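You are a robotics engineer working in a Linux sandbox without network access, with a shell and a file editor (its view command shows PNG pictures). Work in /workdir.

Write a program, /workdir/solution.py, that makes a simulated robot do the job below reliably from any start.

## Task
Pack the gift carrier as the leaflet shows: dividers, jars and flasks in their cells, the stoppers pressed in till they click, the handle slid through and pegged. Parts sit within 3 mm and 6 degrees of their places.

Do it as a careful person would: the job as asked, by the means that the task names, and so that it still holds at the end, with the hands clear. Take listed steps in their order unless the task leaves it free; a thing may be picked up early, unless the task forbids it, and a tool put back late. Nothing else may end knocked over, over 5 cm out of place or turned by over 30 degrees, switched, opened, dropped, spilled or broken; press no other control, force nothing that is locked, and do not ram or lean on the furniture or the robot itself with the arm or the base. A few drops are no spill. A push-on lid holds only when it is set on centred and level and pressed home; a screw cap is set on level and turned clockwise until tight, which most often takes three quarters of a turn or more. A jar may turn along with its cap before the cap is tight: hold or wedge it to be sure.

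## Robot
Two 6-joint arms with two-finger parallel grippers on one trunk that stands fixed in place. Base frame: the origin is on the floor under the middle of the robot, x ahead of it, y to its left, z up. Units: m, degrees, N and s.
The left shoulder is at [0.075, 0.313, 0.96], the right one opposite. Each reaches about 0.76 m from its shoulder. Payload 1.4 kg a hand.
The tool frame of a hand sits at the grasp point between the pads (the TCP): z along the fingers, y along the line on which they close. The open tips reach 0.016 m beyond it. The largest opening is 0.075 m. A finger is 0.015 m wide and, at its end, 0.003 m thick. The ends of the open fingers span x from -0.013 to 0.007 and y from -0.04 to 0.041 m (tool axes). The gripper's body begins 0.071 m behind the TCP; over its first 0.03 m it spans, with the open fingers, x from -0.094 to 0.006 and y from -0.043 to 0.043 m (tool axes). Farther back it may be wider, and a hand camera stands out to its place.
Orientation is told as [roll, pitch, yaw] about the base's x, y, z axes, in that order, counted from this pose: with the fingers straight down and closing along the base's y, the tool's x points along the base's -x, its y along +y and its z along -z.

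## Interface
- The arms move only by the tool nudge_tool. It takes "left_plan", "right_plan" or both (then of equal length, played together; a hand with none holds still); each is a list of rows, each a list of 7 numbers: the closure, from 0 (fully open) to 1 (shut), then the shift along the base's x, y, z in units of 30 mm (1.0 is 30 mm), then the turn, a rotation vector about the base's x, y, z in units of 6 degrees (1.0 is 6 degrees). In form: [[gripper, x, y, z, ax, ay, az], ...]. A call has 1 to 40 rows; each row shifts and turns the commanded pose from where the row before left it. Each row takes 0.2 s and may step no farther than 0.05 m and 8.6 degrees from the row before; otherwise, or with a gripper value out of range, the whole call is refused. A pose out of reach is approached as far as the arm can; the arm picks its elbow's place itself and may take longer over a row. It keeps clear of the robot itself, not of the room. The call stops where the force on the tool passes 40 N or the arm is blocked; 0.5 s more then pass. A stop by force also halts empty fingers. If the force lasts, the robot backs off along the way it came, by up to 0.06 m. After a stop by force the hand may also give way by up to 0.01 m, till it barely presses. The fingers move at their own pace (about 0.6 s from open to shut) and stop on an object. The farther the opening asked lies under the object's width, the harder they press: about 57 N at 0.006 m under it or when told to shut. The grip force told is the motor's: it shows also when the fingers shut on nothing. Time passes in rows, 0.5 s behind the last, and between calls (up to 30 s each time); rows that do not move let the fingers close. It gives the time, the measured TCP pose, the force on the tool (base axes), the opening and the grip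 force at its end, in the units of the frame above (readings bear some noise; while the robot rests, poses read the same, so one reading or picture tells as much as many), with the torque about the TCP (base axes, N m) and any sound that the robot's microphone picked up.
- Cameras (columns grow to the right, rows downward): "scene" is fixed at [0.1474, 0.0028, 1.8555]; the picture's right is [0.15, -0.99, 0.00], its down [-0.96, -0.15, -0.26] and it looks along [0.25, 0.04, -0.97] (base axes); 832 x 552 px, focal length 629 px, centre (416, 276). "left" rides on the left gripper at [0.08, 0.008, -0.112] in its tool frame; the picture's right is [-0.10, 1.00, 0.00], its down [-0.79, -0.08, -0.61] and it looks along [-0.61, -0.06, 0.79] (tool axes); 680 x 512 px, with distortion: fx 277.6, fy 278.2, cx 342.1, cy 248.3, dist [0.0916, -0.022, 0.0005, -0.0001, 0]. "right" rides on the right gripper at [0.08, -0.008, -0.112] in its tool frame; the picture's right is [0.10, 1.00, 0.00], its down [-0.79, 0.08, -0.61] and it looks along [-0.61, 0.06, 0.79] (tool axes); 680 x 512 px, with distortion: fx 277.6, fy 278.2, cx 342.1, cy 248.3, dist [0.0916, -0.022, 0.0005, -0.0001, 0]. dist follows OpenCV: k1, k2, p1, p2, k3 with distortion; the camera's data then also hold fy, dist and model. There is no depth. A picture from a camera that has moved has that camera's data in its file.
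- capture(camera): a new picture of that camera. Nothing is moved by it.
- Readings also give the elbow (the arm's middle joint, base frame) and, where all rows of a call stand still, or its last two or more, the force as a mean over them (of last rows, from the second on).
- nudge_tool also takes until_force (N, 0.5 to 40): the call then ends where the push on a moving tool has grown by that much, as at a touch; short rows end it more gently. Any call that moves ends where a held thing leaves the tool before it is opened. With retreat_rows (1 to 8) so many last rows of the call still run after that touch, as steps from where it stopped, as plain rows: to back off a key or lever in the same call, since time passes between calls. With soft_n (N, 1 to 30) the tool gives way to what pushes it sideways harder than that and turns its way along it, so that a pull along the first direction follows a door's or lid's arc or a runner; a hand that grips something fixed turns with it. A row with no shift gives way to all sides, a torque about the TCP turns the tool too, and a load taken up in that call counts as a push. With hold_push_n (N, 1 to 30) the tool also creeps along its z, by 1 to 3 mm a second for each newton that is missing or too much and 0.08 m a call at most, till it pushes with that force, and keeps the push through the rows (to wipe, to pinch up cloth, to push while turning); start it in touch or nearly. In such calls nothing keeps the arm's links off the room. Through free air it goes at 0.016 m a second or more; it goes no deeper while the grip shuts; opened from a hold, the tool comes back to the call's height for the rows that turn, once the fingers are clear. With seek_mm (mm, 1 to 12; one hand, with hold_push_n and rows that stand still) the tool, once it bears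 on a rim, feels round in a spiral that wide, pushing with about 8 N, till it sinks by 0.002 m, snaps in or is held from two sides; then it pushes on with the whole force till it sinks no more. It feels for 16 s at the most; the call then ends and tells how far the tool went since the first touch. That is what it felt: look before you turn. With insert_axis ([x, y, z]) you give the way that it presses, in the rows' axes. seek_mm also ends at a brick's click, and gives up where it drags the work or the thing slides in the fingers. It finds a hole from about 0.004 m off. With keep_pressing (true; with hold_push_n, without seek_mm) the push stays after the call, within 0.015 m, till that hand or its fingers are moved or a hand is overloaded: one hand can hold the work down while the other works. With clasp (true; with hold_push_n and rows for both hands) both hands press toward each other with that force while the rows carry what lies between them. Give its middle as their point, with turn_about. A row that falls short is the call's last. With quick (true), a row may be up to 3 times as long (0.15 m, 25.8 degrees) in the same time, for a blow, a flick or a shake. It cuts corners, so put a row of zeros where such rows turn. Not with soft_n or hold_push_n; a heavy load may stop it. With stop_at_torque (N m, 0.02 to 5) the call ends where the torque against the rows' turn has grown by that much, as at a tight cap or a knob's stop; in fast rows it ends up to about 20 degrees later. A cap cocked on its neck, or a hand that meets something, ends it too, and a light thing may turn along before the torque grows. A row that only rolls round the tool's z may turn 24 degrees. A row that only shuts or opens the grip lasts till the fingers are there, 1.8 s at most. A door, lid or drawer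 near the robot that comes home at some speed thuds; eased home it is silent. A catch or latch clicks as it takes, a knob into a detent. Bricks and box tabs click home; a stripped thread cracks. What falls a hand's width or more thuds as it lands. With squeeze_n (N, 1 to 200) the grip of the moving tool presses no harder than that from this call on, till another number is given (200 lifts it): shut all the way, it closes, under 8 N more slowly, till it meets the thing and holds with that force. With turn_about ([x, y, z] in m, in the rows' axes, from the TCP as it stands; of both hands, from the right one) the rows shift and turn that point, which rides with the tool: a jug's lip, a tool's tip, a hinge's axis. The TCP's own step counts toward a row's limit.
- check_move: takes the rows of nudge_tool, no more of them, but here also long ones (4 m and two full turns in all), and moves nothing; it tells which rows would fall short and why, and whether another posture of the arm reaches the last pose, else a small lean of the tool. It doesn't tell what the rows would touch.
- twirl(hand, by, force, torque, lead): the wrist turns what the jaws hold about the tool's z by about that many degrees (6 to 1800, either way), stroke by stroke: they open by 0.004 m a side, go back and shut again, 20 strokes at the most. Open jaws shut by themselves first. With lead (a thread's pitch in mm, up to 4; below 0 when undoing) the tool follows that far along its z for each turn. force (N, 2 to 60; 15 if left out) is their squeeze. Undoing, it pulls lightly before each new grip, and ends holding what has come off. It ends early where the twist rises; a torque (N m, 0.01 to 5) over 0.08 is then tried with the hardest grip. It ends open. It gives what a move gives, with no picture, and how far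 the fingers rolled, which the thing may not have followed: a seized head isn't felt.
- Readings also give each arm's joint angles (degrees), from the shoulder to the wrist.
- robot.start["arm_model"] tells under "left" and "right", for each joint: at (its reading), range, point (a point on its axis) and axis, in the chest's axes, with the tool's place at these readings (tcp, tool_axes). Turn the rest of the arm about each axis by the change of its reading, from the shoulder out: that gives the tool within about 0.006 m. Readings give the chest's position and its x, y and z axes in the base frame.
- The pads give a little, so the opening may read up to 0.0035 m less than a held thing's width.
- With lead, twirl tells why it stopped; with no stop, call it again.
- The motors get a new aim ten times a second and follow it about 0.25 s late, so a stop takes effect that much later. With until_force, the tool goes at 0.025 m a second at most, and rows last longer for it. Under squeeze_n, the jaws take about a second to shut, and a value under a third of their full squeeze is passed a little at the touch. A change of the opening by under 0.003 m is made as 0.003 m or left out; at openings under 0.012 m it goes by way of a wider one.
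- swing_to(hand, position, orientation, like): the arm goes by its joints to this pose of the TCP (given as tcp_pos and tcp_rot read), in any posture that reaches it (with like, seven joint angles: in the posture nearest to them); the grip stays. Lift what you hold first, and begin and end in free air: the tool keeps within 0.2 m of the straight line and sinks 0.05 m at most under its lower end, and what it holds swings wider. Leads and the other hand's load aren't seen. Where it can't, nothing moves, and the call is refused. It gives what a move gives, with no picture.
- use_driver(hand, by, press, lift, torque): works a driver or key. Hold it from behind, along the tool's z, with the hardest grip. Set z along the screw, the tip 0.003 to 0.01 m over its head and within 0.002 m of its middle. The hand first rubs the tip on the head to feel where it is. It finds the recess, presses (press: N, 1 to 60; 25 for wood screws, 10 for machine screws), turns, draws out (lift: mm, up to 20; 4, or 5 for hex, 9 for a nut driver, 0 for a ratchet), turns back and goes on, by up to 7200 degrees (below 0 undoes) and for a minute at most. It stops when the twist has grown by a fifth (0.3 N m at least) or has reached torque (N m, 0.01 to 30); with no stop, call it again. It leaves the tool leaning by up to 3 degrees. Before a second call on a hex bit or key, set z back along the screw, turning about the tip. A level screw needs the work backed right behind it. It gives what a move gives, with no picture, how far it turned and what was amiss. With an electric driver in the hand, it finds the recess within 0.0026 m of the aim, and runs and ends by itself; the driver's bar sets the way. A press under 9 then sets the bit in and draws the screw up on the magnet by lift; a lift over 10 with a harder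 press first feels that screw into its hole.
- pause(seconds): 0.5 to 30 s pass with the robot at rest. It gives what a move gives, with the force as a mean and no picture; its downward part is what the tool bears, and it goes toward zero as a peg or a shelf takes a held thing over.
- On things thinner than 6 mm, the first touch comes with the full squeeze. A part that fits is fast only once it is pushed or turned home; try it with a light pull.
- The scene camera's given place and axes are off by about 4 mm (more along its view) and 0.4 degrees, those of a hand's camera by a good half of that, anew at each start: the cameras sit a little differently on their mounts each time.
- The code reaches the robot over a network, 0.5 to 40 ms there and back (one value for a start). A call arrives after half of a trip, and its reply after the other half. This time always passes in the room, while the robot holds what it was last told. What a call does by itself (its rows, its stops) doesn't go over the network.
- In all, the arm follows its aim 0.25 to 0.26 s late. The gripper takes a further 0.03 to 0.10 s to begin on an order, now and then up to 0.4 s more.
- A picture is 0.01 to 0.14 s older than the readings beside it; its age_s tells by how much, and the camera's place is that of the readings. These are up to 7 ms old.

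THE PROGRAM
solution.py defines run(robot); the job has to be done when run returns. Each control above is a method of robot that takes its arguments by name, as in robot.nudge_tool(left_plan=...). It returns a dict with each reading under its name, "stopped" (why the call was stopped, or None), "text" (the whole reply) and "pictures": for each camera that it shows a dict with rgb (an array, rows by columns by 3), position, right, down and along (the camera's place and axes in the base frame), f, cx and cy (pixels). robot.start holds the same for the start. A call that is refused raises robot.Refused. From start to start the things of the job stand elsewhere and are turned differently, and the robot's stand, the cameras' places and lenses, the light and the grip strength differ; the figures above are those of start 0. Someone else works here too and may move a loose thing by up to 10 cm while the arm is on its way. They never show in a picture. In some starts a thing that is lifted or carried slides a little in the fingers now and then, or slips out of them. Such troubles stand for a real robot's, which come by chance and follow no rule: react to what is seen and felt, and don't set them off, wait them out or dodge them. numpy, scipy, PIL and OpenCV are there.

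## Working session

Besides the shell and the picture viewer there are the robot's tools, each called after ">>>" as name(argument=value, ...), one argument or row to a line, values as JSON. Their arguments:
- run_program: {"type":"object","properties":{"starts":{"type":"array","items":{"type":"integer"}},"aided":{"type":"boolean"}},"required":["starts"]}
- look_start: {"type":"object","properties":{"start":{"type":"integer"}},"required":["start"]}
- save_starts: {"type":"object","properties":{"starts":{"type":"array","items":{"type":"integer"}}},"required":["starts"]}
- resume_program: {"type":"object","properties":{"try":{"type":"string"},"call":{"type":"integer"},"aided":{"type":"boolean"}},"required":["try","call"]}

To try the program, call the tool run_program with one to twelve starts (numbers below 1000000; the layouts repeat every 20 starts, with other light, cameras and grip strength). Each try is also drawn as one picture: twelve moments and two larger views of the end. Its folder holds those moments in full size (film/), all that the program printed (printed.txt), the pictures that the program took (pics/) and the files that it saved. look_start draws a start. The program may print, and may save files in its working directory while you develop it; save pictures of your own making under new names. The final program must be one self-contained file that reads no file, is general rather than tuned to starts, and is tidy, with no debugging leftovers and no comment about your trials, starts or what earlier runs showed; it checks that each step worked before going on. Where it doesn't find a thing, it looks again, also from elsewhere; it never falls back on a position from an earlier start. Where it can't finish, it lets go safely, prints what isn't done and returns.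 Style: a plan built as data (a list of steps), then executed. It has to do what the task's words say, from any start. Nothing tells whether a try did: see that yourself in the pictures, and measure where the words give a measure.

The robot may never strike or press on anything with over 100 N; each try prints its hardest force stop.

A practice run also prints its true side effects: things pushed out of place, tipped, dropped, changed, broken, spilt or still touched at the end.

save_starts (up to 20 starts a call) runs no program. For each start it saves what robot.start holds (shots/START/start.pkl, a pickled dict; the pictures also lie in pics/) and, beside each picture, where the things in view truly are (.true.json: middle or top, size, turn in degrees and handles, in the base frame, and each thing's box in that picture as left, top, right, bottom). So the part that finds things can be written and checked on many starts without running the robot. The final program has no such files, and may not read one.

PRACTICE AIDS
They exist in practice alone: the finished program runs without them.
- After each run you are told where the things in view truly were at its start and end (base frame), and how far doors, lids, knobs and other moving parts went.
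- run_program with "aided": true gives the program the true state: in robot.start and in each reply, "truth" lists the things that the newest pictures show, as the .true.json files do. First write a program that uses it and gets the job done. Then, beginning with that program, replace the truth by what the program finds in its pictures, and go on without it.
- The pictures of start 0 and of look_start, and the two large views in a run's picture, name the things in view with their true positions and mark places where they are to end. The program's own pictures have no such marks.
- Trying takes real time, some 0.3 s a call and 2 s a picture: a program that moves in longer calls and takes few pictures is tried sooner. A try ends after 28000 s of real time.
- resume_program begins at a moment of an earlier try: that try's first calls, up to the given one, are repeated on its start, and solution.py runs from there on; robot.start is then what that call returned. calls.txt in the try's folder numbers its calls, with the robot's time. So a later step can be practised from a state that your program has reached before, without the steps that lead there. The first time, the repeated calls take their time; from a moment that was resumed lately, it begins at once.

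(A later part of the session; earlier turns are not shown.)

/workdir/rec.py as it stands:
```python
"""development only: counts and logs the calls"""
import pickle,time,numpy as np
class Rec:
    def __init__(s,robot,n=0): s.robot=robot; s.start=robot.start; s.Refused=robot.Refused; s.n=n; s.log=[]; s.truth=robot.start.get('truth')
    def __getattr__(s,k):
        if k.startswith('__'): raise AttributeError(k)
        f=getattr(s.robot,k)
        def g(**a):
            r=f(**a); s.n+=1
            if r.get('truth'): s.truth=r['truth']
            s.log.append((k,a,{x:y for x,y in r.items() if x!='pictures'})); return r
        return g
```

>>> run_program(
  starts=[3,8,11,16,5,19,4,7],
  aided=true,
)

```text
start 3: the program ran to its end; ended at 924 s after 641 calls; force stops 0; side effects: gc handle is still touched; picture: runs/022_start3/film.png
truly, at the start (base frame, m): gift carrier middle [0.345, 0.007, 0.846], turned -72.0 degrees; long card divider middle [0.494, -0.303, 0.798], turned -95.0 degrees; carrier handle middle [0.323, -0.315, 0.787], turned 85.0 degrees; small ajvar jar middle [0.398, 0.225, 0.818], turned -179.0 degrees; brandy flask middle [0.531, 0.479, 0.822], turned 93.0 degrees; small plum butter jar middle [0.368, 0.408, 0.818], turned -90.0 degrees; brandy flask middle [0.443, 0.375, 0.827], turned -16.0 degrees; small apricot jar middle [0.368, 0.32, 0.818], turned -90.0 degrees; brandy flask middle [0.468, 0.232, 0.827], turned -90.0 degrees; short card divider middle [0.444, -0.299, 0.798], turned -95.0 degrees; handle peg middle [0.45, -0.408, 0.777], turned -111.0 degrees; short card divider middle [0.396, -0.294, 0.798], turned -95.0 degrees; handle peg middle [0.391, -0.392, 0.777], turned -51.0 degrees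; flask stopper middle [0.307, 0.406, 0.784], turned 166.0 degrees; flask stopper middle [0.25, 0.327, 0.783], turned -143.0 degrees; flask stopper middle [0.239, 0.206, 0.773], turned 99.0 degrees
truly, at the end (base frame, m): gift carrier middle [0.359, 0.002, 0.846], turned -88.0 degrees; long card divider middle [0.359, 0.002, 0.794], turned -88.0 degrees; carrier handle middle [0.376, -0.265, 0.906], turned 92.0 degrees; small ajvar jar middle [0.324, 0.066, 0.814], turned 105.0 degrees; brandy flask middle [0.39, 0.068, 0.823], turned 40.0 degrees; small plum butter jar middle [0.329, 0.002, 0.814], turned 171.0 degrees; brandy flask middle [0.392, -0.062, 0.823], turned -141.0 degrees; small apricot jar middle [0.33, -0.063, 0.814], turned -142.0 degrees; brandy flask middle [0.391, 0.002, 0.823], turned -118.0 degrees; short card divider middle [0.36, -0.03, 0.794], turned -178.0 degrees; handle peg middle [0.45, -0.41, 0.777], turned -111.0 degrees; short card divider middle [0.358, 0.035, 0.794], turned -178.0 degrees; handle peg middle [0.39, -0.39, 0.777], turned -51.0 degrees; flask stopper middle [0.39, 0.068, 0.883], turned -102.0 degrees; flask stopper middle [0.391, 0.002, 0.883], turned 129.0 degrees; flask stopper middle [0.392, -0.062, 0.883], turned 96.0 degrees
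10@472 refit mine -2.8 1.1 -0.0 | true -2.2 1.6 0.5 tilt 0
12@568 the right hand is held up creep<advance
12@605 the right hand is held up creep<advance
12@634 the right hand is held up creep<advance
12@638 the handle cannot be set down as it lies in the hand hover<put_down<set_aside
undone [12, 13, 14] calls 641 real 1068

start 8: the program ran to its end; ended at 461 s after 295 calls; force stops 0; side effects: gc flask1 is still touched; picture: runs/022_start8/film.png
truly, at the start (base frame, m): gift carrier middle [0.465, 0.037, 0.846], turned -116.0 degrees; long card divider middle [0.603, -0.276, 0.798], turned -95.0 degrees; carrier handle middle [0.453, -0.263, 0.787], turned -95.0 degrees; small ajvar jar middle [0.474, 0.244, 0.818], turned 162.0 degrees; brandy flask middle [0.552, 0.408, 0.827], turned 159.0 degrees; small plum butter jar middle [0.468, 0.408, 0.818], turned -90.0 degrees; brandy flask middle [0.568, 0.32, 0.827], turned -90.0 degrees; small apricot jar middle [0.468, 0.32, 0.818], turned -90.0 degrees; brandy flask middle [0.568, 0.232, 0.827], turned -90.0 degrees; short card divider middle [0.553, -0.272, 0.798], turned -95.0 degrees; handle peg middle [0.377, -0.348, 0.777], turned -15.0 degrees; short card divider middle [0.505, -0.267, 0.798], turned -95.0 degrees; handle peg middle [0.551, -0.367, 0.777], turned -146.0 degrees; flask stopper middle [0.34, 0.26, 0.773], turned 114.0 degrees; flask stopper middle [0.381, 0.463, 0.773], turned 140.0 degrees; flask stopper middle [0.349, 0.362, 0.783], turned -114.0 degrees
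truly, at the end (base frame, m): gift carrier middle [0.397, 0.028, 0.846], turned -92.0 degrees; long card divider middle [0.397, 0.028, 0.794], turned -92.0 degrees; carrier handle middle [0.456, -0.263, 0.787], turned -95.0 degrees; small ajvar jar middle [0.474, 0.244, 0.818], turned 162.0 degrees; brandy flask middle [0.428, -0.037, 0.823], turned 43.0 degrees; small plum butter jar middle [0.468, 0.408, 0.818], turned -90.0 degrees; brandy flask middle [0.555, 0.34, 0.861], turned -89.0 degrees; small apricot jar middle [0.468, 0.32, 0.818], turned -90.0 degrees; brandy flask middle [0.431, 0.026, 0.823], turned -110.0 degrees; short card divider middle [0.396, -0.004, 0.794], turned 178.0 degrees; handle peg middle [0.378, -0.349, 0.777], turned -13.0 degrees; short card divider middle [0.398, 0.06, 0.794], turned 178.0 degrees; handle peg middle [0.553, -0.367, 0.777], turned -146.0 degrees; flask stopper middle [0.34, 0.26, 0.773], turned 114.0 degrees; flask stopper middle [0.381, 0.463, 0.773], turned 140.0 degrees; flask stopper middle [0.349, 0.362, 0.783], turned -114.0 degrees
3@209 refit mine 2.0 -1.2 0.0 | true 1.9 -1.1 -0.0 tilt 0
5@283 no free way for the left arm find<travel<hover<__init__
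5@286 no free way for the left arm find<travel<hover<__init__
5@289 no free way for the left arm find<travel<hover<__init__
5@292 no free way for the left arm find<travel<hover<put_down<set_aside
undone [5, 6, 7, 8, 9, 10, 11, 12, 13, 14] calls 295 real 482

start 11: the program ran to its end; ended at 721 s after 511 calls; force stops 0; side effects: none; picture: runs/022_start11/film.png
truly, at the start (base frame, m): gift carrier middle [0.432, -0.081, 0.846], turned -100.0 degrees; long card divider middle [0.558, -0.368, 0.798], turned -92.0 degrees; carrier handle middle [0.408, -0.363, 0.787], turned -92.0 degrees; small ajvar jar middle [0.414, 0.127, 0.818], turned -93.0 degrees; brandy flask middle [0.523, 0.297, 0.827], turned -93.0 degrees; small plum butter jar middle [0.44, 0.344, 0.818], turned -27.0 degrees; brandy flask middle [0.511, 0.193, 0.827], turned 62.0 degrees; small apricot jar middle [0.419, 0.214, 0.818], turned -93.0 degrees; brandy flask middle [0.499, 0.091, 0.827], turned 52.0 degrees; short card divider middle [0.508, -0.367, 0.798], turned -92.0 degrees; handle peg middle [0.331, -0.452, 0.777], turned -55.0 degrees; short card divider middle [0.46, -0.365, 0.798], turned -92.0 degrees; handle peg middle [0.369, -0.49, 0.777], turned -15.0 degrees; flask stopper middle [0.306, 0.314, 0.783], turned -101.0 degrees; flask stopper middle [0.334, 0.219, 0.784], turned -93.0 degrees; flask stopper middle [0.329, 0.131, 0.784], turned -93.0 degrees
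truly, at the end (base frame, m): gift carrier middle [0.368, -0.061, 0.846], turned -90.0 degrees; long card divider middle [0.368, -0.061, 0.794], turned -90.0 degrees; carrier handle middle [0.407, -0.363, 0.787], turned -92.0 degrees; small ajvar jar middle [0.414, 0.127, 0.818], turned -93.0 degrees; brandy flask middle [0.402, 0.002, 0.823], turned -147.0 degrees; small plum butter jar middle [0.44, 0.344, 0.818], turned -27.0 degrees; brandy flask middle [0.404, -0.06, 0.823], turned 31.0 degrees; small apricot jar middle [0.419, 0.214, 0.818], turned -93.0 degrees; brandy flask middle [0.403, -0.128, 0.823], turned -40.0 degrees; short card divider middle [0.368, -0.094, 0.794], turned -1.0 degrees; handle peg middle [0.331, -0.452, 0.777], turned -56.0 degrees; short card divider middle [0.368, -0.029, 0.794], turned 0.0 degrees; handle peg middle [0.369, -0.49, 0.777], turned -15.0 degrees; flask stopper middle [0.403, -0.128, 0.883], turned -179.0 degrees; flask stopper middle [0.334, 0.219, 0.784], turned -93.0 degrees; flask stopper middle [0.404, -0.06, 0.883], turned -150.0 degrees
3@218 refit mine 2.1 1.6 0.1 | true 2.9 1.5 -0.0 tilt 0
5@334 refit mine 1.2 -2.5 -0.3 | true 1.9 -2.5 -0.0 tilt 0
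3@397 refit mine -3.7 -2.9 0.5 | true -3.1 -3.5 -0.0 tilt 0
4@463 refit mine 0.3 2.7 0.3 | true 0.9 2.5 -0.0 tilt 0
4@487 refit mine -0.8 1.5 1.7 | true -1.1 3.5 -0.0 tilt 0
undone [4, 8, 9, 10, 11, 12, 13, 14] calls 511 real 784

start 16: the program ran to its end; ended at 962 s after 681 calls; force stops 0; side effects: gc handle is still touched; picture: runs/022_start16/film.png
truly, at the start (base frame, m): gift carrier middle [0.437, 0.033, 0.846], turned -102.0 degrees; long card divider middle [0.547, -0.256, 0.798], turned -94.0 degrees; carrier handle middle [0.397, -0.246, 0.787], turned -94.0 degrees; small ajvar jar middle [0.418, 0.282, 0.818], turned -90.0 degrees; brandy flask middle [0.518, 0.458, 0.827], turned -90.0 degrees; small plum butter jar middle [0.437, 0.49, 0.818], turned -55.0 degrees; brandy flask middle [0.518, 0.37, 0.827], turned -90.0 degrees; small apricot jar middle [0.399, 0.379, 0.818], turned -177.0 degrees; brandy flask middle [0.518, 0.282, 0.827], turned -90.0 degrees; short card divider middle [0.497, -0.253, 0.798], turned -94.0 degrees; handle peg middle [0.358, -0.338, 0.777], turned -35.0 degrees; short card divider middle [0.449, -0.25, 0.798], turned -94.0 degrees; handle peg middle [0.419, -0.331, 0.777], turned -2.0 degrees; flask stopper middle [0.299, 0.451, 0.783], turned 55.0 degrees; flask stopper middle [0.333, 0.37, 0.784], turned -90.0 degrees; flask stopper middle [0.333, 0.282, 0.784], turned -90.0 degrees
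truly, at the end (base frame, m): gift carrier middle [0.368, 0.049, 0.846], turned -91.0 degrees; long card divider middle [0.368, 0.049, 0.794], turned -91.0 degrees; carrier handle middle [0.365, -0.214, 0.908], turned -91.0 degrees; small ajvar jar middle [0.336, 0.112, 0.814], turned 179.0 degrees; brandy flask middle [0.403, 0.114, 0.823], turned -169.0 degrees; small plum butter jar middle [0.336, 0.049, 0.814], turned -87.0 degrees; brandy flask middle [0.4, 0.046, 0.823], turned -133.0 degrees; small apricot jar middle [0.335, -0.016, 0.814], turned 93.0 degrees; brandy flask middle [0.399, -0.017, 0.823], turned 83.0 degrees; short card divider middle [0.368, 0.016, 0.794], turned 179.0 degrees; handle peg middle [0.356, -0.337, 0.777], turned -35.0 degrees; short card divider middle [0.368, 0.081, 0.794], turned 179.0 degrees; handle peg middle [0.417, -0.331, 0.777], turned -2.0 degrees; flask stopper middle [0.399, -0.017, 0.883], turned -24.0 degrees; flask stopper middle [0.4, 0.046, 0.883], turned 18.0 degrees; flask stopper middle [0.403, 0.114, 0.883], turned -54.0 degrees
5@293 refit mine 1.7 1.7 -0.6 | true 2.3 0.4 -0.0 tilt 0
11@548 refit mine 2.2 0.1 0.3 | true 2.5 0.7 0.5 tilt 0
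12@613 the right hand is held up creep<advance
12@642 the right hand is held up creep<advance
12@677 the right hand is held up creep<advance
undone [12, 13, 14] calls 681 real 1119

start 5: the program ran to its end; ended at 909 s after 615 calls; force stops 0; side effects: none; picture: runs/022_start5/film.png
truly, at the start (base frame, m): gift carrier middle [0.491, -0.052, 0.846], turned -102.0 degrees; long card divider middle [0.604, -0.368, 0.798], turned -96.0 degrees; carrier handle middle [0.453, -0.414, 0.786], turned 88.0 degrees; small ajvar jar middle [0.468, 0.132, 0.818], turned -90.0 degrees; brandy flask middle [0.552, 0.324, 0.827], turned 42.0 degrees; small plum butter jar middle [0.468, 0.308, 0.818], turned -90.0 degrees; brandy flask middle [0.568, 0.22, 0.827], turned -90.0 degrees; small apricot jar middle [0.468, 0.22, 0.818], turned -90.0 degrees; brandy flask middle [0.568, 0.132, 0.827], turned -90.0 degrees; short card divider middle [0.554, -0.362, 0.798], turned -96.0 degrees; handle peg middle [0.392, -0.462, 0.777], turned 30.0 degrees; short card divider middle [0.507, -0.357, 0.798], turned -96.0 degrees; handle peg middle [0.537, -0.448, 0.777], turned -8.0 degrees; flask stopper middle [0.36, 0.283, 0.784], turned -137.0 degrees; flask stopper middle [0.354, 0.195, 0.783], turned 89.0 degrees; flask stopper middle [0.364, 0.089, 0.783], turned 174.0 degrees
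truly, at the end (base frame, m): gift carrier middle [0.405, -0.059, 0.846], turned -91.0 degrees; long card divider middle [0.405, -0.059, 0.794], turned 89.0 degrees; carrier handle middle [0.456, -0.414, 0.786], turned 87.0 degrees; small ajvar jar middle [0.468, 0.132, 0.818], turned -90.0 degrees; brandy flask middle [0.437, -0.124, 0.823], turned -20.0 degrees; small plum butter jar middle [0.468, 0.308, 0.818], turned -90.0 degrees; brandy flask middle [0.44, 0.006, 0.823], turned -110.0 degrees; brandy flask middle [0.438, -0.058, 0.823], turned -121.0 degrees; short card divider middle [0.404, -0.091, 0.794], turned 179.0 degrees; handle peg middle [0.394, -0.463, 0.777], turned 29.0 degrees; short card divider middle [0.406, -0.027, 0.794], turned -1.0 degrees; handle peg middle [0.537, -0.448, 0.777], turned -8.0 degrees; flask stopper middle [0.438, -0.058, 0.883], turned -180.0 degrees; flask stopper middle [0.437, -0.124, 0.883], turned 57.0 degrees; flask stopper middle [0.44, 0.006, 0.883], turned -169.0 degrees; preserves board middle [0.483, 0.22, 0.771], turned -90.0 degrees
3@183 lifting the flask: row 6 (left hand): the held thing left t fetch
5@373 refit mine -3.8 1.2 -0.3 | true -3.7 1.3 -0.0 tilt 0
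3@467 refit mine -3.4 -3.5 0.6 | true -3.6 -3.4 -0.0 tilt 0
4@530 refit mine -0.5 -2.5 0.1 | true -0.6 -2.5 -0.0 tilt 0
5@590 refit mine 2.6 -3.5 -0.2 | true 2.4 -3.6 -0.0 tilt 0
undone [9, 10, 11, 12, 13, 14] calls 615 real 969

start 19: the program ran to its end; ended at 1093 s after 794 calls; force stops 0; side effects: none; picture: runs/022_start19/film.png
truly, at the start (base frame, m): gift carrier middle [0.518, -0.022, 0.846], turned -88.0 degrees; long card divider middle [0.591, -0.301, 0.798], turned -92.0 degrees; carrier handle middle [0.441, -0.295, 0.787], turned -92.0 degrees; small ajvar jar middle [0.463, 0.181, 0.818], turned -87.0 degrees; brandy flask middle [0.549, 0.379, 0.827], turned -81.0 degrees; small plum butter jar middle [0.439, 0.387, 0.818], turned 21.0 degrees; brandy flask middle [0.558, 0.275, 0.827], turned -87.0 degrees; small apricot jar middle [0.477, 0.276, 0.818], turned -89.0 degrees; brandy flask middle [0.544, 0.154, 0.827], turned -55.0 degrees; short card divider middle [0.541, -0.299, 0.798], turned -92.0 degrees; handle peg middle [0.4, -0.366, 0.777], turned 110.0 degrees; short card divider middle [0.493, -0.297, 0.798], turned -92.0 degrees; handle peg middle [0.555, -0.4, 0.777], turned -147.0 degrees; flask stopper middle [0.351, 0.193, 0.784], turned 89.0 degrees; flask stopper middle [0.395, 0.312, 0.784], turned 158.0 degrees; flask stopper middle [0.61, 0.401, 0.773], turned -141.0 degrees
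truly, at the end (base frame, m): gift carrier middle [0.408, -0.011, 0.846], turned -89.0 degrees; long card divider middle [0.408, -0.01, 0.794], turned -89.0 degrees; carrier handle middle [0.408, -0.01, 0.909], turned -89.0 degrees; small ajvar jar middle [0.375, 0.053, 0.814], turned -164.0 degrees; brandy flask middle [0.442, -0.011, 0.823], turned -132.0 degrees; small plum butter jar middle [0.376, -0.012, 0.814], turned -20.0 degrees; brandy flask middle [0.439, 0.056, 0.823], turned -91.0 degrees; small apricot jar middle [0.376, -0.076, 0.814], turned -140.0 degrees; brandy flask middle [0.443, -0.075, 0.823], turned -145.0 degrees; short card divider middle [0.409, -0.043, 0.794], turned -179.0 degrees; handle peg middle [0.407, 0.106, 0.914], turned -35.0 degrees; short card divider middle [0.408, 0.022, 0.794], turned -179.0 degrees; handle peg middle [0.411, -0.126, 0.914], turned 170.0 degrees; flask stopper middle [0.443, -0.075, 0.883], turned 46.0 degrees; flask stopper middle [0.442, -0.011, 0.883], turned 117.0 degrees; flask stopper middle [0.439, 0.056, 0.883], turned -134.0 degrees
3@345 refit mine -2.6 -3.7 0.2 | true -2.6 -3.6 -0.0 tilt 0
5@461 refit mine -1.9 -1.9 0.2 | true -1.6 -2.3 -0.0 tilt 0
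12@640 the right hand is held up creep<advance
true 1.1 0.9 0.8 1.5 1.6 1.6 1.5 1.6 1.5 0.8 0.8 1.0 1.0 1.4 1.5
undone [] calls 794 real 1243

start 4: the program ran to its end; ended at 1313 s after 808 calls; force stops 0; side effects: none; picture: runs/022_start4/film.png
truly, at the start (base frame, m): gift carrier middle [0.443, 0.048, 0.846], turned -118.0 degrees; long card divider middle [0.551, -0.27, 0.798], turned -91.0 degrees; carrier handle middle [0.401, -0.267, 0.787], turned -91.0 degrees; small ajvar jar middle [0.436, 0.238, 0.818], turned 12.0 degrees; brandy flask middle [0.51, 0.419, 0.827], turned -89.0 degrees; small plum butter jar middle [0.416, 0.446, 0.818], turned -58.0 degrees; brandy flask middle [0.512, 0.331, 0.827], turned -89.0 degrees; small apricot jar middle [0.412, 0.329, 0.818], turned -89.0 degrees; brandy flask middle [0.515, 0.243, 0.827], turned -89.0 degrees; short card divider middle [0.501, -0.269, 0.798], turned -91.0 degrees; handle peg middle [0.369, -0.313, 0.777], turned 179.0 degrees; short card divider middle [0.453, -0.268, 0.798], turned -91.0 degrees; handle peg middle [0.374, -0.454, 0.767], turned -89.0 degrees; flask stopper middle [0.294, 0.422, 0.783], turned -157.0 degrees; flask stopper middle [0.302, 0.376, 0.784], turned 0.0 degrees; flask stopper middle [0.297, 0.24, 0.783], turned -113.0 degrees
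truly, at the end (base frame, m): gift carrier middle [0.363, 0.016, 0.846], turned -91.0 degrees; long card divider middle [0.364, 0.015, 0.794], turned 89.0 degrees; carrier handle middle [0.402, -0.267, 0.787], turned -91.0 degrees; small ajvar jar middle [0.332, 0.079, 0.814], turned 169.0 degrees; brandy flask middle [0.395, -0.05, 0.823], turned 157.0 degrees; small plum butter jar middle [0.332, 0.017, 0.814], turned -113.0 degrees; brandy flask middle [0.396, 0.015, 0.823], turned -132.0 degrees; small apricot jar middle [0.412, 0.329, 0.818], turned -89.0 degrees; brandy flask middle [0.397, 0.079, 0.823], turned -132.0 degrees; short card divider middle [0.363, -0.017, 0.794], turned 179.0 degrees; handle peg middle [0.369, -0.312, 0.777], turned 179.0 degrees; short card divider middle [0.364, 0.048, 0.794], turned 179.0 degrees; handle peg middle [0.374, -0.454, 0.767], turned -89.0 degrees; flask stopper middle [0.395, -0.05, 0.883], turned 161.0 degrees; flask stopper middle [0.397, 0.079, 0.883], turned -37.0 degrees; flask stopper middle [0.396, 0.015, 0.883], turned -144.0 degrees
9@501 the left arm was stopped on its way: row 7 (left hand): the travel<hover<__init__
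9@562 lifting the ajvar jar: row 6 (left hand): the held thing le fetch
9@686 the ajvar jar does not go in pass_through
9@718 the right arm was stopped on its way: out of reach travel<park
11@807 no apricot jar is in sight next_part
undone [11, 12, 13, 14] calls 808 real 1383

start 7: the program ran to its end; ended at 837 s after 619 calls; force stops 0; side effects: gc jar red is still touched; picture: runs/022_start7/film.png
truly, at the start (base frame, m): gift carrier middle [0.505, -0.066, 0.846], turned -110.0 degrees; long card divider middle [0.594, -0.352, 0.798], turned -86.0 degrees; carrier handle middle [0.445, -0.362, 0.787], turned -86.0 degrees; small ajvar jar middle [0.468, 0.132, 0.818], turned -90.0 degrees; brandy flask middle [0.593, 0.344, 0.827], turned -165.0 degrees; small plum butter jar middle [0.467, 0.427, 0.788], turned -1.0 degrees; brandy flask middle [0.571, 0.242, 0.827], turned -87.0 degrees; small apricot jar middle [0.485, 0.214, 0.818], turned -79.0 degrees; brandy flask middle [0.568, 0.132, 0.827], turned -90.0 degrees; short card divider middle [0.544, -0.355, 0.798], turned -86.0 degrees; handle peg middle [0.41, -0.429, 0.777], turned 13.0 degrees; short card divider middle [0.496, -0.358, 0.798], turned -86.0 degrees; handle peg middle [0.383, -0.487, 0.777], turned -27.0 degrees; flask stopper middle [0.383, 0.308, 0.784], turned -90.0 degrees; flask stopper middle [0.338, 0.223, 0.774], turned -154.0 degrees; flask stopper middle [0.338, 0.359, 0.773], turned 31.0 degrees
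truly, at the end (base frame, m): gift carrier middle [0.409, -0.047, 0.846], turned -90.0 degrees; long card divider middle [0.409, -0.047, 0.794], turned -90.0 degrees; carrier handle middle [0.445, -0.362, 0.787], turned -86.0 degrees; small ajvar jar middle [0.378, 0.018, 0.817], turned -134.0 degrees; brandy flask middle [0.441, 0.017, 0.823], turned 152.0 degrees; small plum butter jar middle [0.467, 0.427, 0.788], turned -1.0 degrees; brandy flask middle [0.441, -0.047, 0.823], turned -130.0 degrees; small apricot jar middle [0.485, 0.214, 0.818], turned -79.0 degrees; brandy flask middle [0.443, -0.112, 0.823], turned -176.0 degrees; short card divider middle [0.409, -0.08, 0.794], turned 0.0 degrees; handle peg middle [0.413, -0.429, 0.777], turned 13.0 degrees; short card divider middle [0.409, -0.015, 0.794], turned 0.0 degrees; handle peg middle [0.383, -0.487, 0.777], turned -27.0 degrees; flask stopper middle [0.441, 0.017, 0.883], turned -164.0 degrees; flask stopper middle [0.443, -0.112, 0.883], turned 176.0 degrees; flask stopper middle [0.441, -0.047, 0.883], turned -35.0 degrees
3@355 refit mine -2.9 -3.5 0.3 | true -3.1 -3.5 -0.0 tilt 0
4@425 refit mine -2.1 -1.2 -0.0 | true -2.1 -1.5 -0.0 tilt 0
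4@450 refit mine -1.4 2.4 0.2 | true -1.1 2.5 -0.0 tilt 0
9@555 refit mine -1.0 2.3 -0.1 | true -1.1 2.5 0.5 tilt 0
9@615 the ajvar jar does not go in pass_through
undone [9, 10, 11, 12, 13, 14] calls 619 real 939
```

```bash
cd /workdir; for s in 3 16 19; do echo == $s; awk '/STEP 12/{p=1} /STEP 13/{p=0} p' runs/022_start$s/dev.txt | grep -v "^Trying\|STEP" | cut -c1-210 | head -42; done
```

```text
== 3
 534  pick handle right at 322.5 -314.3 786.9 up 1.00 grip 119.7 0.0 13.7 lean 14 tilt 14 cost 0.2 play 7.5
 537    fit handle r 0.73 n73 d 0.6 -0.9 0.1 -0.0 0.0 -0.3
 543    creep r  2.0/1 1.2/1 0.4/1 0.5/0 0.6/0 0.5/0 lead -0.2 2.8 -1.1 F -0.4 0.0 2.1
 544    opening 13.5 57.0
 549    fit carrier rl 0.73 n243 d 1.1 1.2 -0.1 0.0 0.0 -0.1
 549    fit handle rl 0.69 n194 d -0.2 0.8 -1.7 -0.1 0.5 0.2
 553    creep r  6.1/5 2.1/4 1.2/2 0.2/1 lead 0.8 4.2 3.1 F 3.1 -2.9 0.0
 556    creep r G 1.0/1 0.8/-1 1.5/-0 lead 1.0 4.2 3.3 F 4.9 -2.8 0.4
 568    creep r G 1.6/0 1.7/1 1.5/1 1.9/0 1.8/1 1.7/-0 2.5/1 2.7/1 3.3/2 4.5/2 5.4/3 6.2/7 lead 5.5 10.9 18.8 F -3.0 -3.3 -6.4
 568 TROUBLE Blocked the right hand is held up creep<advance
 572 NOT done 12 t 835 real 919 
 576    fit carrier rl 0.75 n288 d -0.5 -1.2 -1.0 0.0 -0.0 -0.1
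 576    fit handle rl 0.82 n257 d 0.5 -0.4 -1.6 -0.2 -1.4 -0.2
 580    creep r  5.2/5 3.1/4 1.0/2 2.2/1 lead -0.6 4.9 3.9 F 4.3 -3.2 -0.5
 583    fit carrier rl 0.76 n283 d 0.1 -0.2 0.0 0.0 -0.0 0.1
 583    fit handle rl 0.80 n257 d 0.2 0.3 0.5 -0.1 -0.4 -0.1
 587    creep r  2.1/1 2.1/-1 1.3/-0 0.6/0 lead 0.2 4.2 1.8 F 4.4 -3.1 -0.5
 590    creep r G 1.5/1 0.1/0 1.1/0 lead 0.4 4.7 2.0 F 4.3 -3.0 -0.6
 605    creep r G 1.4/-0 1.2/-0 1.6/1 1.6/-0 2.0/-0 0.9/1 1.3/1 1.5/-1 1.8/0 2.0/0 2.7/0 3.1/2 3.6/3 3.6/5 5.0/5 lead -2.9 10.1 15.9 F 2.2 -2.4 -6.6
 605 TROUBLE Blocked the right hand is held up creep<advance
 609 NOT done 12 t 881 real 996 
 613    fit carrier rl 0.80 n331 d -0.2 -0.8 0.0 -0.0 -0.0 -0.1
 613    fit handle rl 0.74 n178 d -0.4 -0.2 -0.3 -0.0 -0.3 0.3
 617    creep r  3.8/4 1.0/3 3.0/2 1.0/1 lead 1.1 4.3 2.4 F 4.3 -3.2 -0.4
 620    creep r G 1.4/1 0.3/-0 0.9/0 lead 1.0 4.6 2.6 F 3.6 -3.0 -0.1
 634    creep r G 0.4/-1 0.5/1 0.9/-0 1.0/0 2.0/-0 2.0/1 1.6/1 1.8/0 2.4/1 2.2/1 3.4/2 3.4/3 4.4/3 3.9/5 lead -2.0 10.2 15.2 F 0.0 -1.7 -5.5
 634 TROUBLE Blocked the right hand is held up creep<advance
 638 NOT done 12 t 921 real 1064 
 638 TROUBLE NoWay the handle cannot be set down as it lies in the hand hover<put_down<set_aside
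 641 NOT done 12 t 924 real 1068 
== 16
 573  pick handle right at 396.2 -246.4 787.0 up 1.00 grip 120.8 0.0 13.2 lean 28 tilt 28 cost 0.6 play 7.5
 575    fit handle r 0.72 n103 d 0.3 -0.2 -0.2 -0.0 -0.1 -0.1
 581    creep r  2.9/3 1.9/2 0.6/0 0.6/1 0.9/-1 0.3/-1 lead 3.5 1.4 -2.3 F -3.1 2.4 1.4
 582    opening 13.5 56.9
 587    fit carrier rl 0.79 n281 d -2.6 1.3 -0.1 0.0 -0.0 -0.1
 587    fit handle rl 0.83 n228 d 0.6 0.4 -0.3 0.0 -0.5 -0.0
 591    creep r  4.4/0 2.5/3 2.2/1 1.9/1 lead 3.4 2.4 1.5 F 4.1 -3.1 -1.6
 594    fit carrier rl 0.80 n281 d 0.1 0.1 0.0 0.0 -0.0 0.0
 594    fit handle rl 0.85 n233 d 0.3 0.8 0.1 -0.4 0.0 -0.3
 598    creep r  2.1/1 1.5/-0 1.0/0 1.2/1 lead 4.0 3.2 1.3 F 3.9 -3.3 -0.5
 601    creep r G 1.3/-0 0.2/-0 1.9/1 lead 3.6 3.4 1.7 F 3.8 -1.9 -0.4
 613    creep r G 1.8/1 2.0/1 1.8/0 2.4/0 2.2/-0 2.4/1 2.9/1 3.6/1 4.5/2 5.1/4 5.8/2 6.4/6 lead -7.8 9.2 18.3 F 6.2 -2.9 -4.4
 613 TROUBLE Blocked the right hand is held up creep<advance
 617 NOT done 12 t 880 real 976 
 621    fit carrier rl 0.77 n264 d -0.2 0.5 0.2 0.0 0.0 0.1
 621    fit handle rl 0.84 n199 d 0.1 -0.1 -1.4 -0.8 0.1 -0.0
 625    creep r  6.8/4 3.1/2 0.7/2 1.0/1 lead 3.7 3.0 1.2 F 3.0 -2.6 -0.2
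 628    creep r G 1.4/0 1.1/1 1.7/-0 lead 3.4 3.2 1.7 F 3.6 -3.4 -0.2
 642    creep r G 1.1/0 1.3/-1 1.5/0 1.4/1 1.4/1 2.1/-0 2.5/0 2.5/1 2.6/0 3.0/0 3.8/2 3.9/3 5.3/4 5.1/6 lead -9.4 8.8 13.8 F 7.0 -2.9 -3.4
 642 TROUBLE Blocked the right hand is held up creep<advance
 646 NOT done 12 t 919 real 1044 
 650    fit carrier rl 0.80 n327 d 0.1 -0.7 0.1 0.0 0.0 -0.2
 650    fit handle rl 0.83 n234 d -0.4 -0.1 -0.7 -0.1 0.4 0.3
 654    creep r  8.6/3 2.3/4 1.6/2 1.7/1 lead 5.1 2.9 2.2 F 3.6 -2.8 -1.2
 657    fit carrier rl 0.81 n329 d 0.1 0.1 0.1 0.0 0.0 0.0
 657    fit handle rl 0.86 n244 d 0.7 0.1 -0.1 -0.3 -0.7 -0.4
 661    creep r  3.7/0 1.2/-1 0.5/0 0.4/0 lead 3.3 3.3 0.5 F 3.4 -3.7 -1.0
 664    creep r G 0.8/0 0.7/-1 1.2/-0 lead 3.2 3.1 0.6 F 3.6 -2.2 -1.1
 677    creep r G 1.1/-1 2.2/0 1.6/1 1.8/-1 1.7/1 1.8/0 2.7/1 2.8/1 3.2/1 4.1/1 5.5/2 5.4/6 5.9/7 lead -8.8 8.2 16.4 F 6.9 -2.7 -3.5
 677 TROUBLE Blocked the right hand is held up creep<advance
 681 NOT done 12 t 962 real 1119 
== 19
 606  pick handle right at 437.2 -294.1 787.0 up 1.00 grip 119.1 0.0 13.9 lean 7 tilt 7 cost 0.3 play 7.5
 609    fit handle r 0.73 n101 d 1.5 -0.6 -0.0 0.0 -0.0 0.3
 615    creep r  1.2/2 0.8/1 0.3/1 0.4/2 0.7/0 1.5/0 lead -0.1 1.6 -2.3 F -0.3 -0.4 1.7
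 616    opening 13.3 55.9
 621    fit carrier rl 0.77 n306 d -1.3 -0.4 -0.1 0.0 -0.0 -0.2
 621    fit handle rl 0.84 n173 d 0.3 0.8 -1.7 -0.3 -0.1 -0.0
 625    creep r  5.6/3 2.7/3 1.8/1 1.0/1 lead 1.5 3.3 4.6 F 4.1 -1.4 -1.1
 628    creep r G 1.0/1 0.8/1 0.8/0 lead 1.6 4.1 4.6 F 5.3 -2.5 -0.1
 640    creep r G 0.9/1 1.2/-0 1.3/1 1.1/1 1.6/1 1.9/-1 2.4/-1 2.2/2 3.0/1 3.9/1 4.4/2 5.2/5 lead -2.8 9.2 15.7 F 1.5 -1.0 -6.8
 640 TROUBLE Blocked the right hand is held up creep<advance
 644 NOT done 12 t 899 real 1006 
 648    fit carrier rl 0.82 n261 d 1.0 1.0 0.1 0.0 -0.0 0.2
 648    fit handle rl 0.84 n268 d 0.7 1.0 0.2 -0.5 -0.3 -0.5
 652    creep r  5.8/3 2.9/4 1.0/3 1.5/0 lead 1.1 4.5 4.1 F 5.0 -1.8 0.4
 655    creep r G 0.7/-0 1.4/-0 1.7/1 lead 0.4 4.8 3.9 F 6.0 -2.8 0.3
 670    creep r G 1.4/0 2.0/0 1.4/0 1.2/-1 1.1/2 1.2/-0 1.0/-0 1.7/0 1.4/1 0.9/-1 1.2/0 1.2/-0 1.4/-0 1.6/1 1.6/2 lead -2.5 6.4 5.7 F -0.8 -1.2 -2.8
 673    fit carrier rl 0.72 n304 d 0.3 0.1 -0.0 0.0 0.0 -0.1
 673    fit handle rl 0.85 n211 d -0.7 0.3 1.6 0.2 -0.4 0.5
 677    creep r  2.2/0 2.6/1 3.2/2 3.2/3 lead -1.7 8.8 7.0 F -1.5 -2.6 -2.1
 680    fit carrier rl 0.56 n304 d 0.6 -1.7 -0.0 -0.0 0.0 -0.2
 680    fit handle rl 0.85 n209 d 0.0 0.1 -0.2 -0.2 -0.0 -0.0
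 684    creep r  2.0/1 3.2/1 1.2/1 1.6/1 lead 1.0 10.3 7.1 F -6.8 -2.6 -4.4
 687    fit carrier rl 0.55 n305 d 0.5 -0.2 -0.0 -0.0 -0.0 -0.0
 687    fit handle rl 0.81 n208 d -0.2 0.1 -1.1 -0.5 -0.2 0.2
 691    creep r  1.6/1 1.9/3 1.3/-1 1.2/1 lead 3.3 11.5 6.4 F 0.6 -1.8 -1.7
 694    creep r G 0.8/1 0.9/-0 0.6/1 lead 3.4 12.0 6.4 F -4.0 -2.8 -3.7
 699    creep r G 1.2/-1 1.9/-1 2.2/-0 2.4/-0 2.4/0 lead 5.3 10.4 3.8 F -6.3 -3.1 -1.9
 701    fit carrier rl 0.73 n344 d -1.1 1.9 0.0 0.0 0.0 0.2
 701    fit handle rl 0.79 n232 d -0.3 -0.0 -1.0 -0.5 0.6 0.1
 706    fit carrier rl 0.60 n346 d 0.5 -0.1 0.0 0.0 0.0 -0.1
 706    fit handle rl 0.84 n233 d 0.9 -0.5 -0.6 -0.2 -0.2 -0.0
 707 done 12 t 962 real 1117 mine 0.4 0.4 -0.6 | true 0.0 -0.0 -1.0 tilt 0
```

```bash
cd /workdir && ls && wc -l src/*.py && cat cfg.json && cat build.sh && cat harness.py
```

```text
__pycache__
a.txt
b.txt
build.sh
cfg.json
cks.txt
data
dev.py
e1.py
ed.py
fake.py
fitkin.py
harness.py
inst16.pkl
k2.py
kin.py
lib.py
mont.py
pics
rec.py
runs
sfm.py
shots
sol.py
solution.py
src
start0
stub.py
t1.py
t10.py
t11.py
t12.py
t13.py
t14.py
t15.py
t16.py
t17.py
t18.py
t19.py
t2.py
t20.py
t21.py
t22.py
t23.py
t24.py
t25.py
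t26.py
t27.py
t28.py
t29.py
t3.py
t30.py
t31.py
t32.py
t4.py
t5.py
t6.py
t7.py
t8.py
t9.py
v
   109 src/a_base.py
   118 src/b_chain.py
    54 src/c_view.py
   165 src/d_shape.py
   232 src/e_parts.py
    99 src/f_fit.py
   163 src/g_calib.py
   237 src/h_arm.py
   101 src/i_rig.py
   225 src/j_find.py
   166 src/k_plan.py
    43 src/l_sight.py
   225 src/m_skill.py
   194 src/n_job.py
  2131 total
{"troubles":5}
#!/bin/bash
cd /workdir; cat src/[a-z]_*.py > sol.py
"""development only: checkpoints, logs and overlays round sol.py"""
import pickle,time,json,os,copyreg,traceback,sol
from sol import *
from dev import overlay,mont,U,kname
from rec import Rec
def _kind(n): return KINDS[n]
def _step(i): return PLAN[i+2]
copyreg.pickle(Kind,lambda k:(_kind,(k.name,))); [copyreg.pickle(c,lambda s:(_step,(PLAN.index(s)-2,))) for c in (Pack,Survey,DrawNear)]
LOG=[]; OUT=None; S=dict(tag='',n=0,ims=[],lab=[])
def say(*a): print('%4d'%S['r'].n,*a,file=OUT,flush=True)
def f1(v): return ' '.join('%.1f'%x for x in np.ravel(v))
def flush():
    if S['ims']: mont(S['ims'],6,'ov_%s.jpg'%S['tag'],labels=S['lab'])
    S['ims']=[]; S['lab']=[]
def hook():
    bf=sol.best_fit
    def best_fit(rig,thing,views,ways,wider):
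        T0=thing.T
        try: m=bf(rig,thing,views,ways,wider); bad=None
        except Lost as e: m=Match(T0); bad=e
        c=thing.kind.middle[None]; d=np.r_[(carry(m.T,c)-carry(T0,c))[0],step_to(T0,m.T)[3:]]*U
        say('   fit',thing.kind.name,''.join(v.name[0] for v in views),'%.2f n%d'%(m.score,m.count),'d',f1(d))
        if (thing.kind.shape is not CARRIER or bad or len(views)==1) and len(views)<4:
            for v in views:
                try: S['ims'].append(overlay(v,[(thing.kind.shape,m.T)],others=rig.table.screens(thing),pad=25,box_=260)); S['lab'].append('%d %s %.2f'%(S['r'].n,v.name[0],m.score))
                except Exception: pass
        if bad: raise bad
        return m
    sol.best_fit=best_fit
    snd=Arm.send
    def send(self,aims,rest=0,o={}):
        a0=self.aim; r=snd(self,aims,rest); rep=self.rig.reply
        LOG.append(dict(side=self.side,n=S['r'].n,a0=a0,aims=np.array(aims),aim=self.aim,read=self.read,rest=rest,o=o,held=self.held and self.held.kind.name,F=self.reading('ft_force'),stopped=r))
        extra=[l for l in rep['text'].split('\n') if any(w in l.lower() for w in('sound','heard','click','thud','short','slip','left the'))]
        if r or o or extra: say('   send',self.side[0],'->',r,[e for e in extra if e!=r],'F',f1(self.reading('ft_force')))
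        return r
    Arm.send=send
    crp=Arm.creep
    def creep(self,goals,point=np.zeros(3),guided=0.):
        ms=[]
        try:
            for g in goals:
                w=unit((g-self.goal)[:3,3])
                try: crp(self,[g],point,guided)
                finally: m=(carry(g,point[None])-carry(self.T,point[None]))[0]*1000; ms.append('%.1f/%.0f'%(norm(np.cross(m,w)),m@w))
        finally: say('   creep',self.side[0],'G'*bool(guided),' '.join(ms),'lead',f1(self.lead[:3]*1000),'F',f1(self.reading('ft_force')))
    Arm.creep=creep
    prs=Arm.press; st=Arm.steer
    def press(self,goal,point,way):
        ms=[]
        def steer(self,goal,point,way,gains,give):
            m=(carry(goal,point[None])-carry(self.T,point[None]))[0]*1000; ms.append('%.1f,%.1f/%.0f/%.0fN'%(m[0],m[1],m@way,self.reading('ft_force')@way)); return st(self,goal,point,way,gains,give)
        Arm.steer=steer
        try: return prs(self,goal,point,way)
        finally: Arm.steer=st; say('   press',' '.join(ms),'F',f1(self.reading('ft_force')))
    Arm.press=press
    pk=sol.pick
    def pick(rig,arm,thing,grip,hold):
        G=thing.kind.grips[grip]; say(' pick',thing.kind.name,arm.side,'at',f1(thing.middle*1000),'up %.2f'%thing.T[2,2],'grip',f1(G[:3,3]*1000),'lean %.0f'%(np.arctan2(-G[0,2],-G[2,2])/DEG),'tilt %.0f cost %.1f play %.1f'%(angle_between((hold.T@G)[:3,2],-EZ)/DEG,hold.cost,hold.play*1000))
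        pk(rig,arm,thing,grip,hold); say('   opening %.1f'%(arm.opening*1000),arm.reading('finger_force'))
    sol.pick=pick
def key(rep): return [round(x,4) for s in SIDES for x in rep[s+'_tcp_pos']]
def find_ck(start):
    best=[]
    for l in open('/workdir/cks.txt'):
        path,k=l.split(' ',1); best.append((-np.abs(np.array(json.loads(k))-key(start)).max(),path))
    return max(best)[1]
def save(rig):
    k=rig.robot.n
    open('/workdir/cks.txt','a').write('%s/ck%d.pkl %s\n'%(os.getcwd(),k,json.dumps(key(rig.reply))))
    r,rep=rig.robot,rig.reply; rig.robot=None; rig.reply={a:b for a,b in rep.items() if a!='pictures'}
    pickle.dump((rig,k,r.n),open('ck%d.pkl'%k,'wb')); rig.robot=r; pickle.dump(LOG,open('log.pkl','wb'))
def report(rig,step):
    t=isinstance(step,Pack) and rig.table and step.part(rig.table)
    if not t: return ''
    C=rig.table.carrier.T; want=carry(step.seat,t.kind.middle[None])[0]; s='mine '+f1((carry(inverse(C),t.middle[None])[0]-want)*1000)
    tr=S['r'].truth
    if tr:
        c=[u for u in tr if 'gift' in u['name']]; us=[u for u in tr if kname(u)==t.kind.name]
        if c and us:
            Ct=pose(turn(EZ*c[0]['yaw']*DEG),np.array(c[0]['centre'])-[0,0,.086]); e=min(((carry(inverse(Ct),np.array([u['centre']]))[0]-want,u['tilt']) for u in us),key=lambda x:norm(x[0])); s+=' | true '+f1(e[0]*1000)+' tilt %d'%e[1]
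    return s
def verdict(rig):
    r=S['r']; seen={}
    if r.truth is None: return ''
    for c in('scene','left','right'):
        for t in r.capture(camera=c).get('truth',[]): seen[t['name'],tuple(t['centre'])]=t
    c=[u for u in seen.values() if u['name']=='gift carrier']
    if not c or not rig.table or not rig.table.carrier: return 'no carrier'
    mine=heading(rig.table.carrier.T[:3,0])/DEG; yaw=c[0]['yaw']+180*round((mine-c[0]['yaw'])/180); yaw=np.clip(mine,yaw-.5,yaw+.5)
    Ct=pose(turn(EZ*yaw*DEG),np.array(c[0]['centre'])-[0,0,.086]); out=[]
    for k,s in enumerate(PACKING):
        want=carry(s.seat,s.kind.middle[None])[0]-EZ*.0008*(k>11); es=[(norm(carry(inverse(Ct),np.array([u['centre']]))[0]-want)*1000,u['tilt']) for u in seen.values() if kname(u)==s.kind.name]
        e=min(es) if es else None; out.append('?' if not e or e[0]>60 else '%.1f'%e[0]+('/%d!'%e[1] if 4<e[1]<176 else ''))
    return 'true '+' '.join(out)
def upgrade(rig):
    if not hasattr(rig,'tried'):
        rig.tried=collections.Counter(); rig.surveyed=True; tb=rig.table; tb.lost=[]; tb.berth=tb.carrier.T[:2,3]
        for a in rig.arms.values(): a.failures=0
        for t in tb.things: t.refits=0; t.host=t.step and t.step.host(tb); t.clicked=bool(t.step and t.kind.name=='stopper')
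    for t in rig.table.things:
        if t.handicap.shape[1]!=len(t.kind.grips): t.handicap=np.zeros((2,len(t.kind.grips)))
def run(robot):
    global OUT
    OUT=open('dev.txt','w'); cfg=json.load(open('/workdir/cfg.json')); r=S['r']=Rec(robot); hook(); t0=time.time()
    if robot.start['time']>1:
        rig,_,r.n=pickle.load(open(find_ck(robot.start),'rb')); upgrade(rig); rig.robot=r; rig.reply=dict(rig.reply,**{k:v for k,v in robot.start.items() if k!='pictures'})
    else: rig=Rig(r)
    rec=sol.recover; notes=[]
    def recover(rig,e):
        where='<'.join(f.name for f in traceback.extract_tb(e.__traceback__)[::-1] if 'harness' not in f.filename and f.name not in('perform','attempt','expect'))
        say('TROUBLE',type(e).__name__,e,where); notes.append('%s@%d %s %s'%(S['tag'],r.n,str(e)[:70].replace('stopped in ',''),where))
        rb,rp=rig.robot,rig.reply; rig.robot=None; rig.reply={a:b for a,b in rp.items() if a!='pictures'}; pickle.dump((rig,0,r.n),open('tr%d.pkl'%r.n,'wb')); rig.robot=rb; rig.reply=rp
        with contextlib.redirect_stdout(OUT): rec(rig,e)
    sol.recover=recover
    try:
        if cfg.get('script'): exec(open(cfg['script']).read(),dict(globals(),rig=rig)); return
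        while (step:=next_step(rig)) and PLAN.index(step)-2<cfg.get('until',99) and len(notes)<cfg.get('troubles',6):
            k=PLAN.index(step)-2; S['tag']=str(k); say('STEP',k,step.name[:22]); n0=r.n
            if isinstance(step,Pack) and step.part(rig.table): notes.append('%d@%d refit %s'%(k,r.n,report(rig,step)))
            attempt(rig,step); S['tag']='%d_%d'%(k,n0); flush(); save(rig)
            say('done' if step.done(rig) else 'NOT done',k,'t %.0f real %.0f'%(rig.reply['time'],time.time()-t0),report(rig,step))
        if not step: withdraw(rig); notes.append(verdict(rig))
    except Exception as e:
        say(traceback.format_exc()); save(rig); print('CRASH',S['tag'],repr(e))
    finally:
        flush(); pickle.dump(LOG,open('log.pkl','wb')); print('\n'.join(notes)); print('undone',[k for k,s in enumerate(PACKING) if not s.done(rig)],'calls',r.n,'real %.0f'%(time.time()-t0))
```

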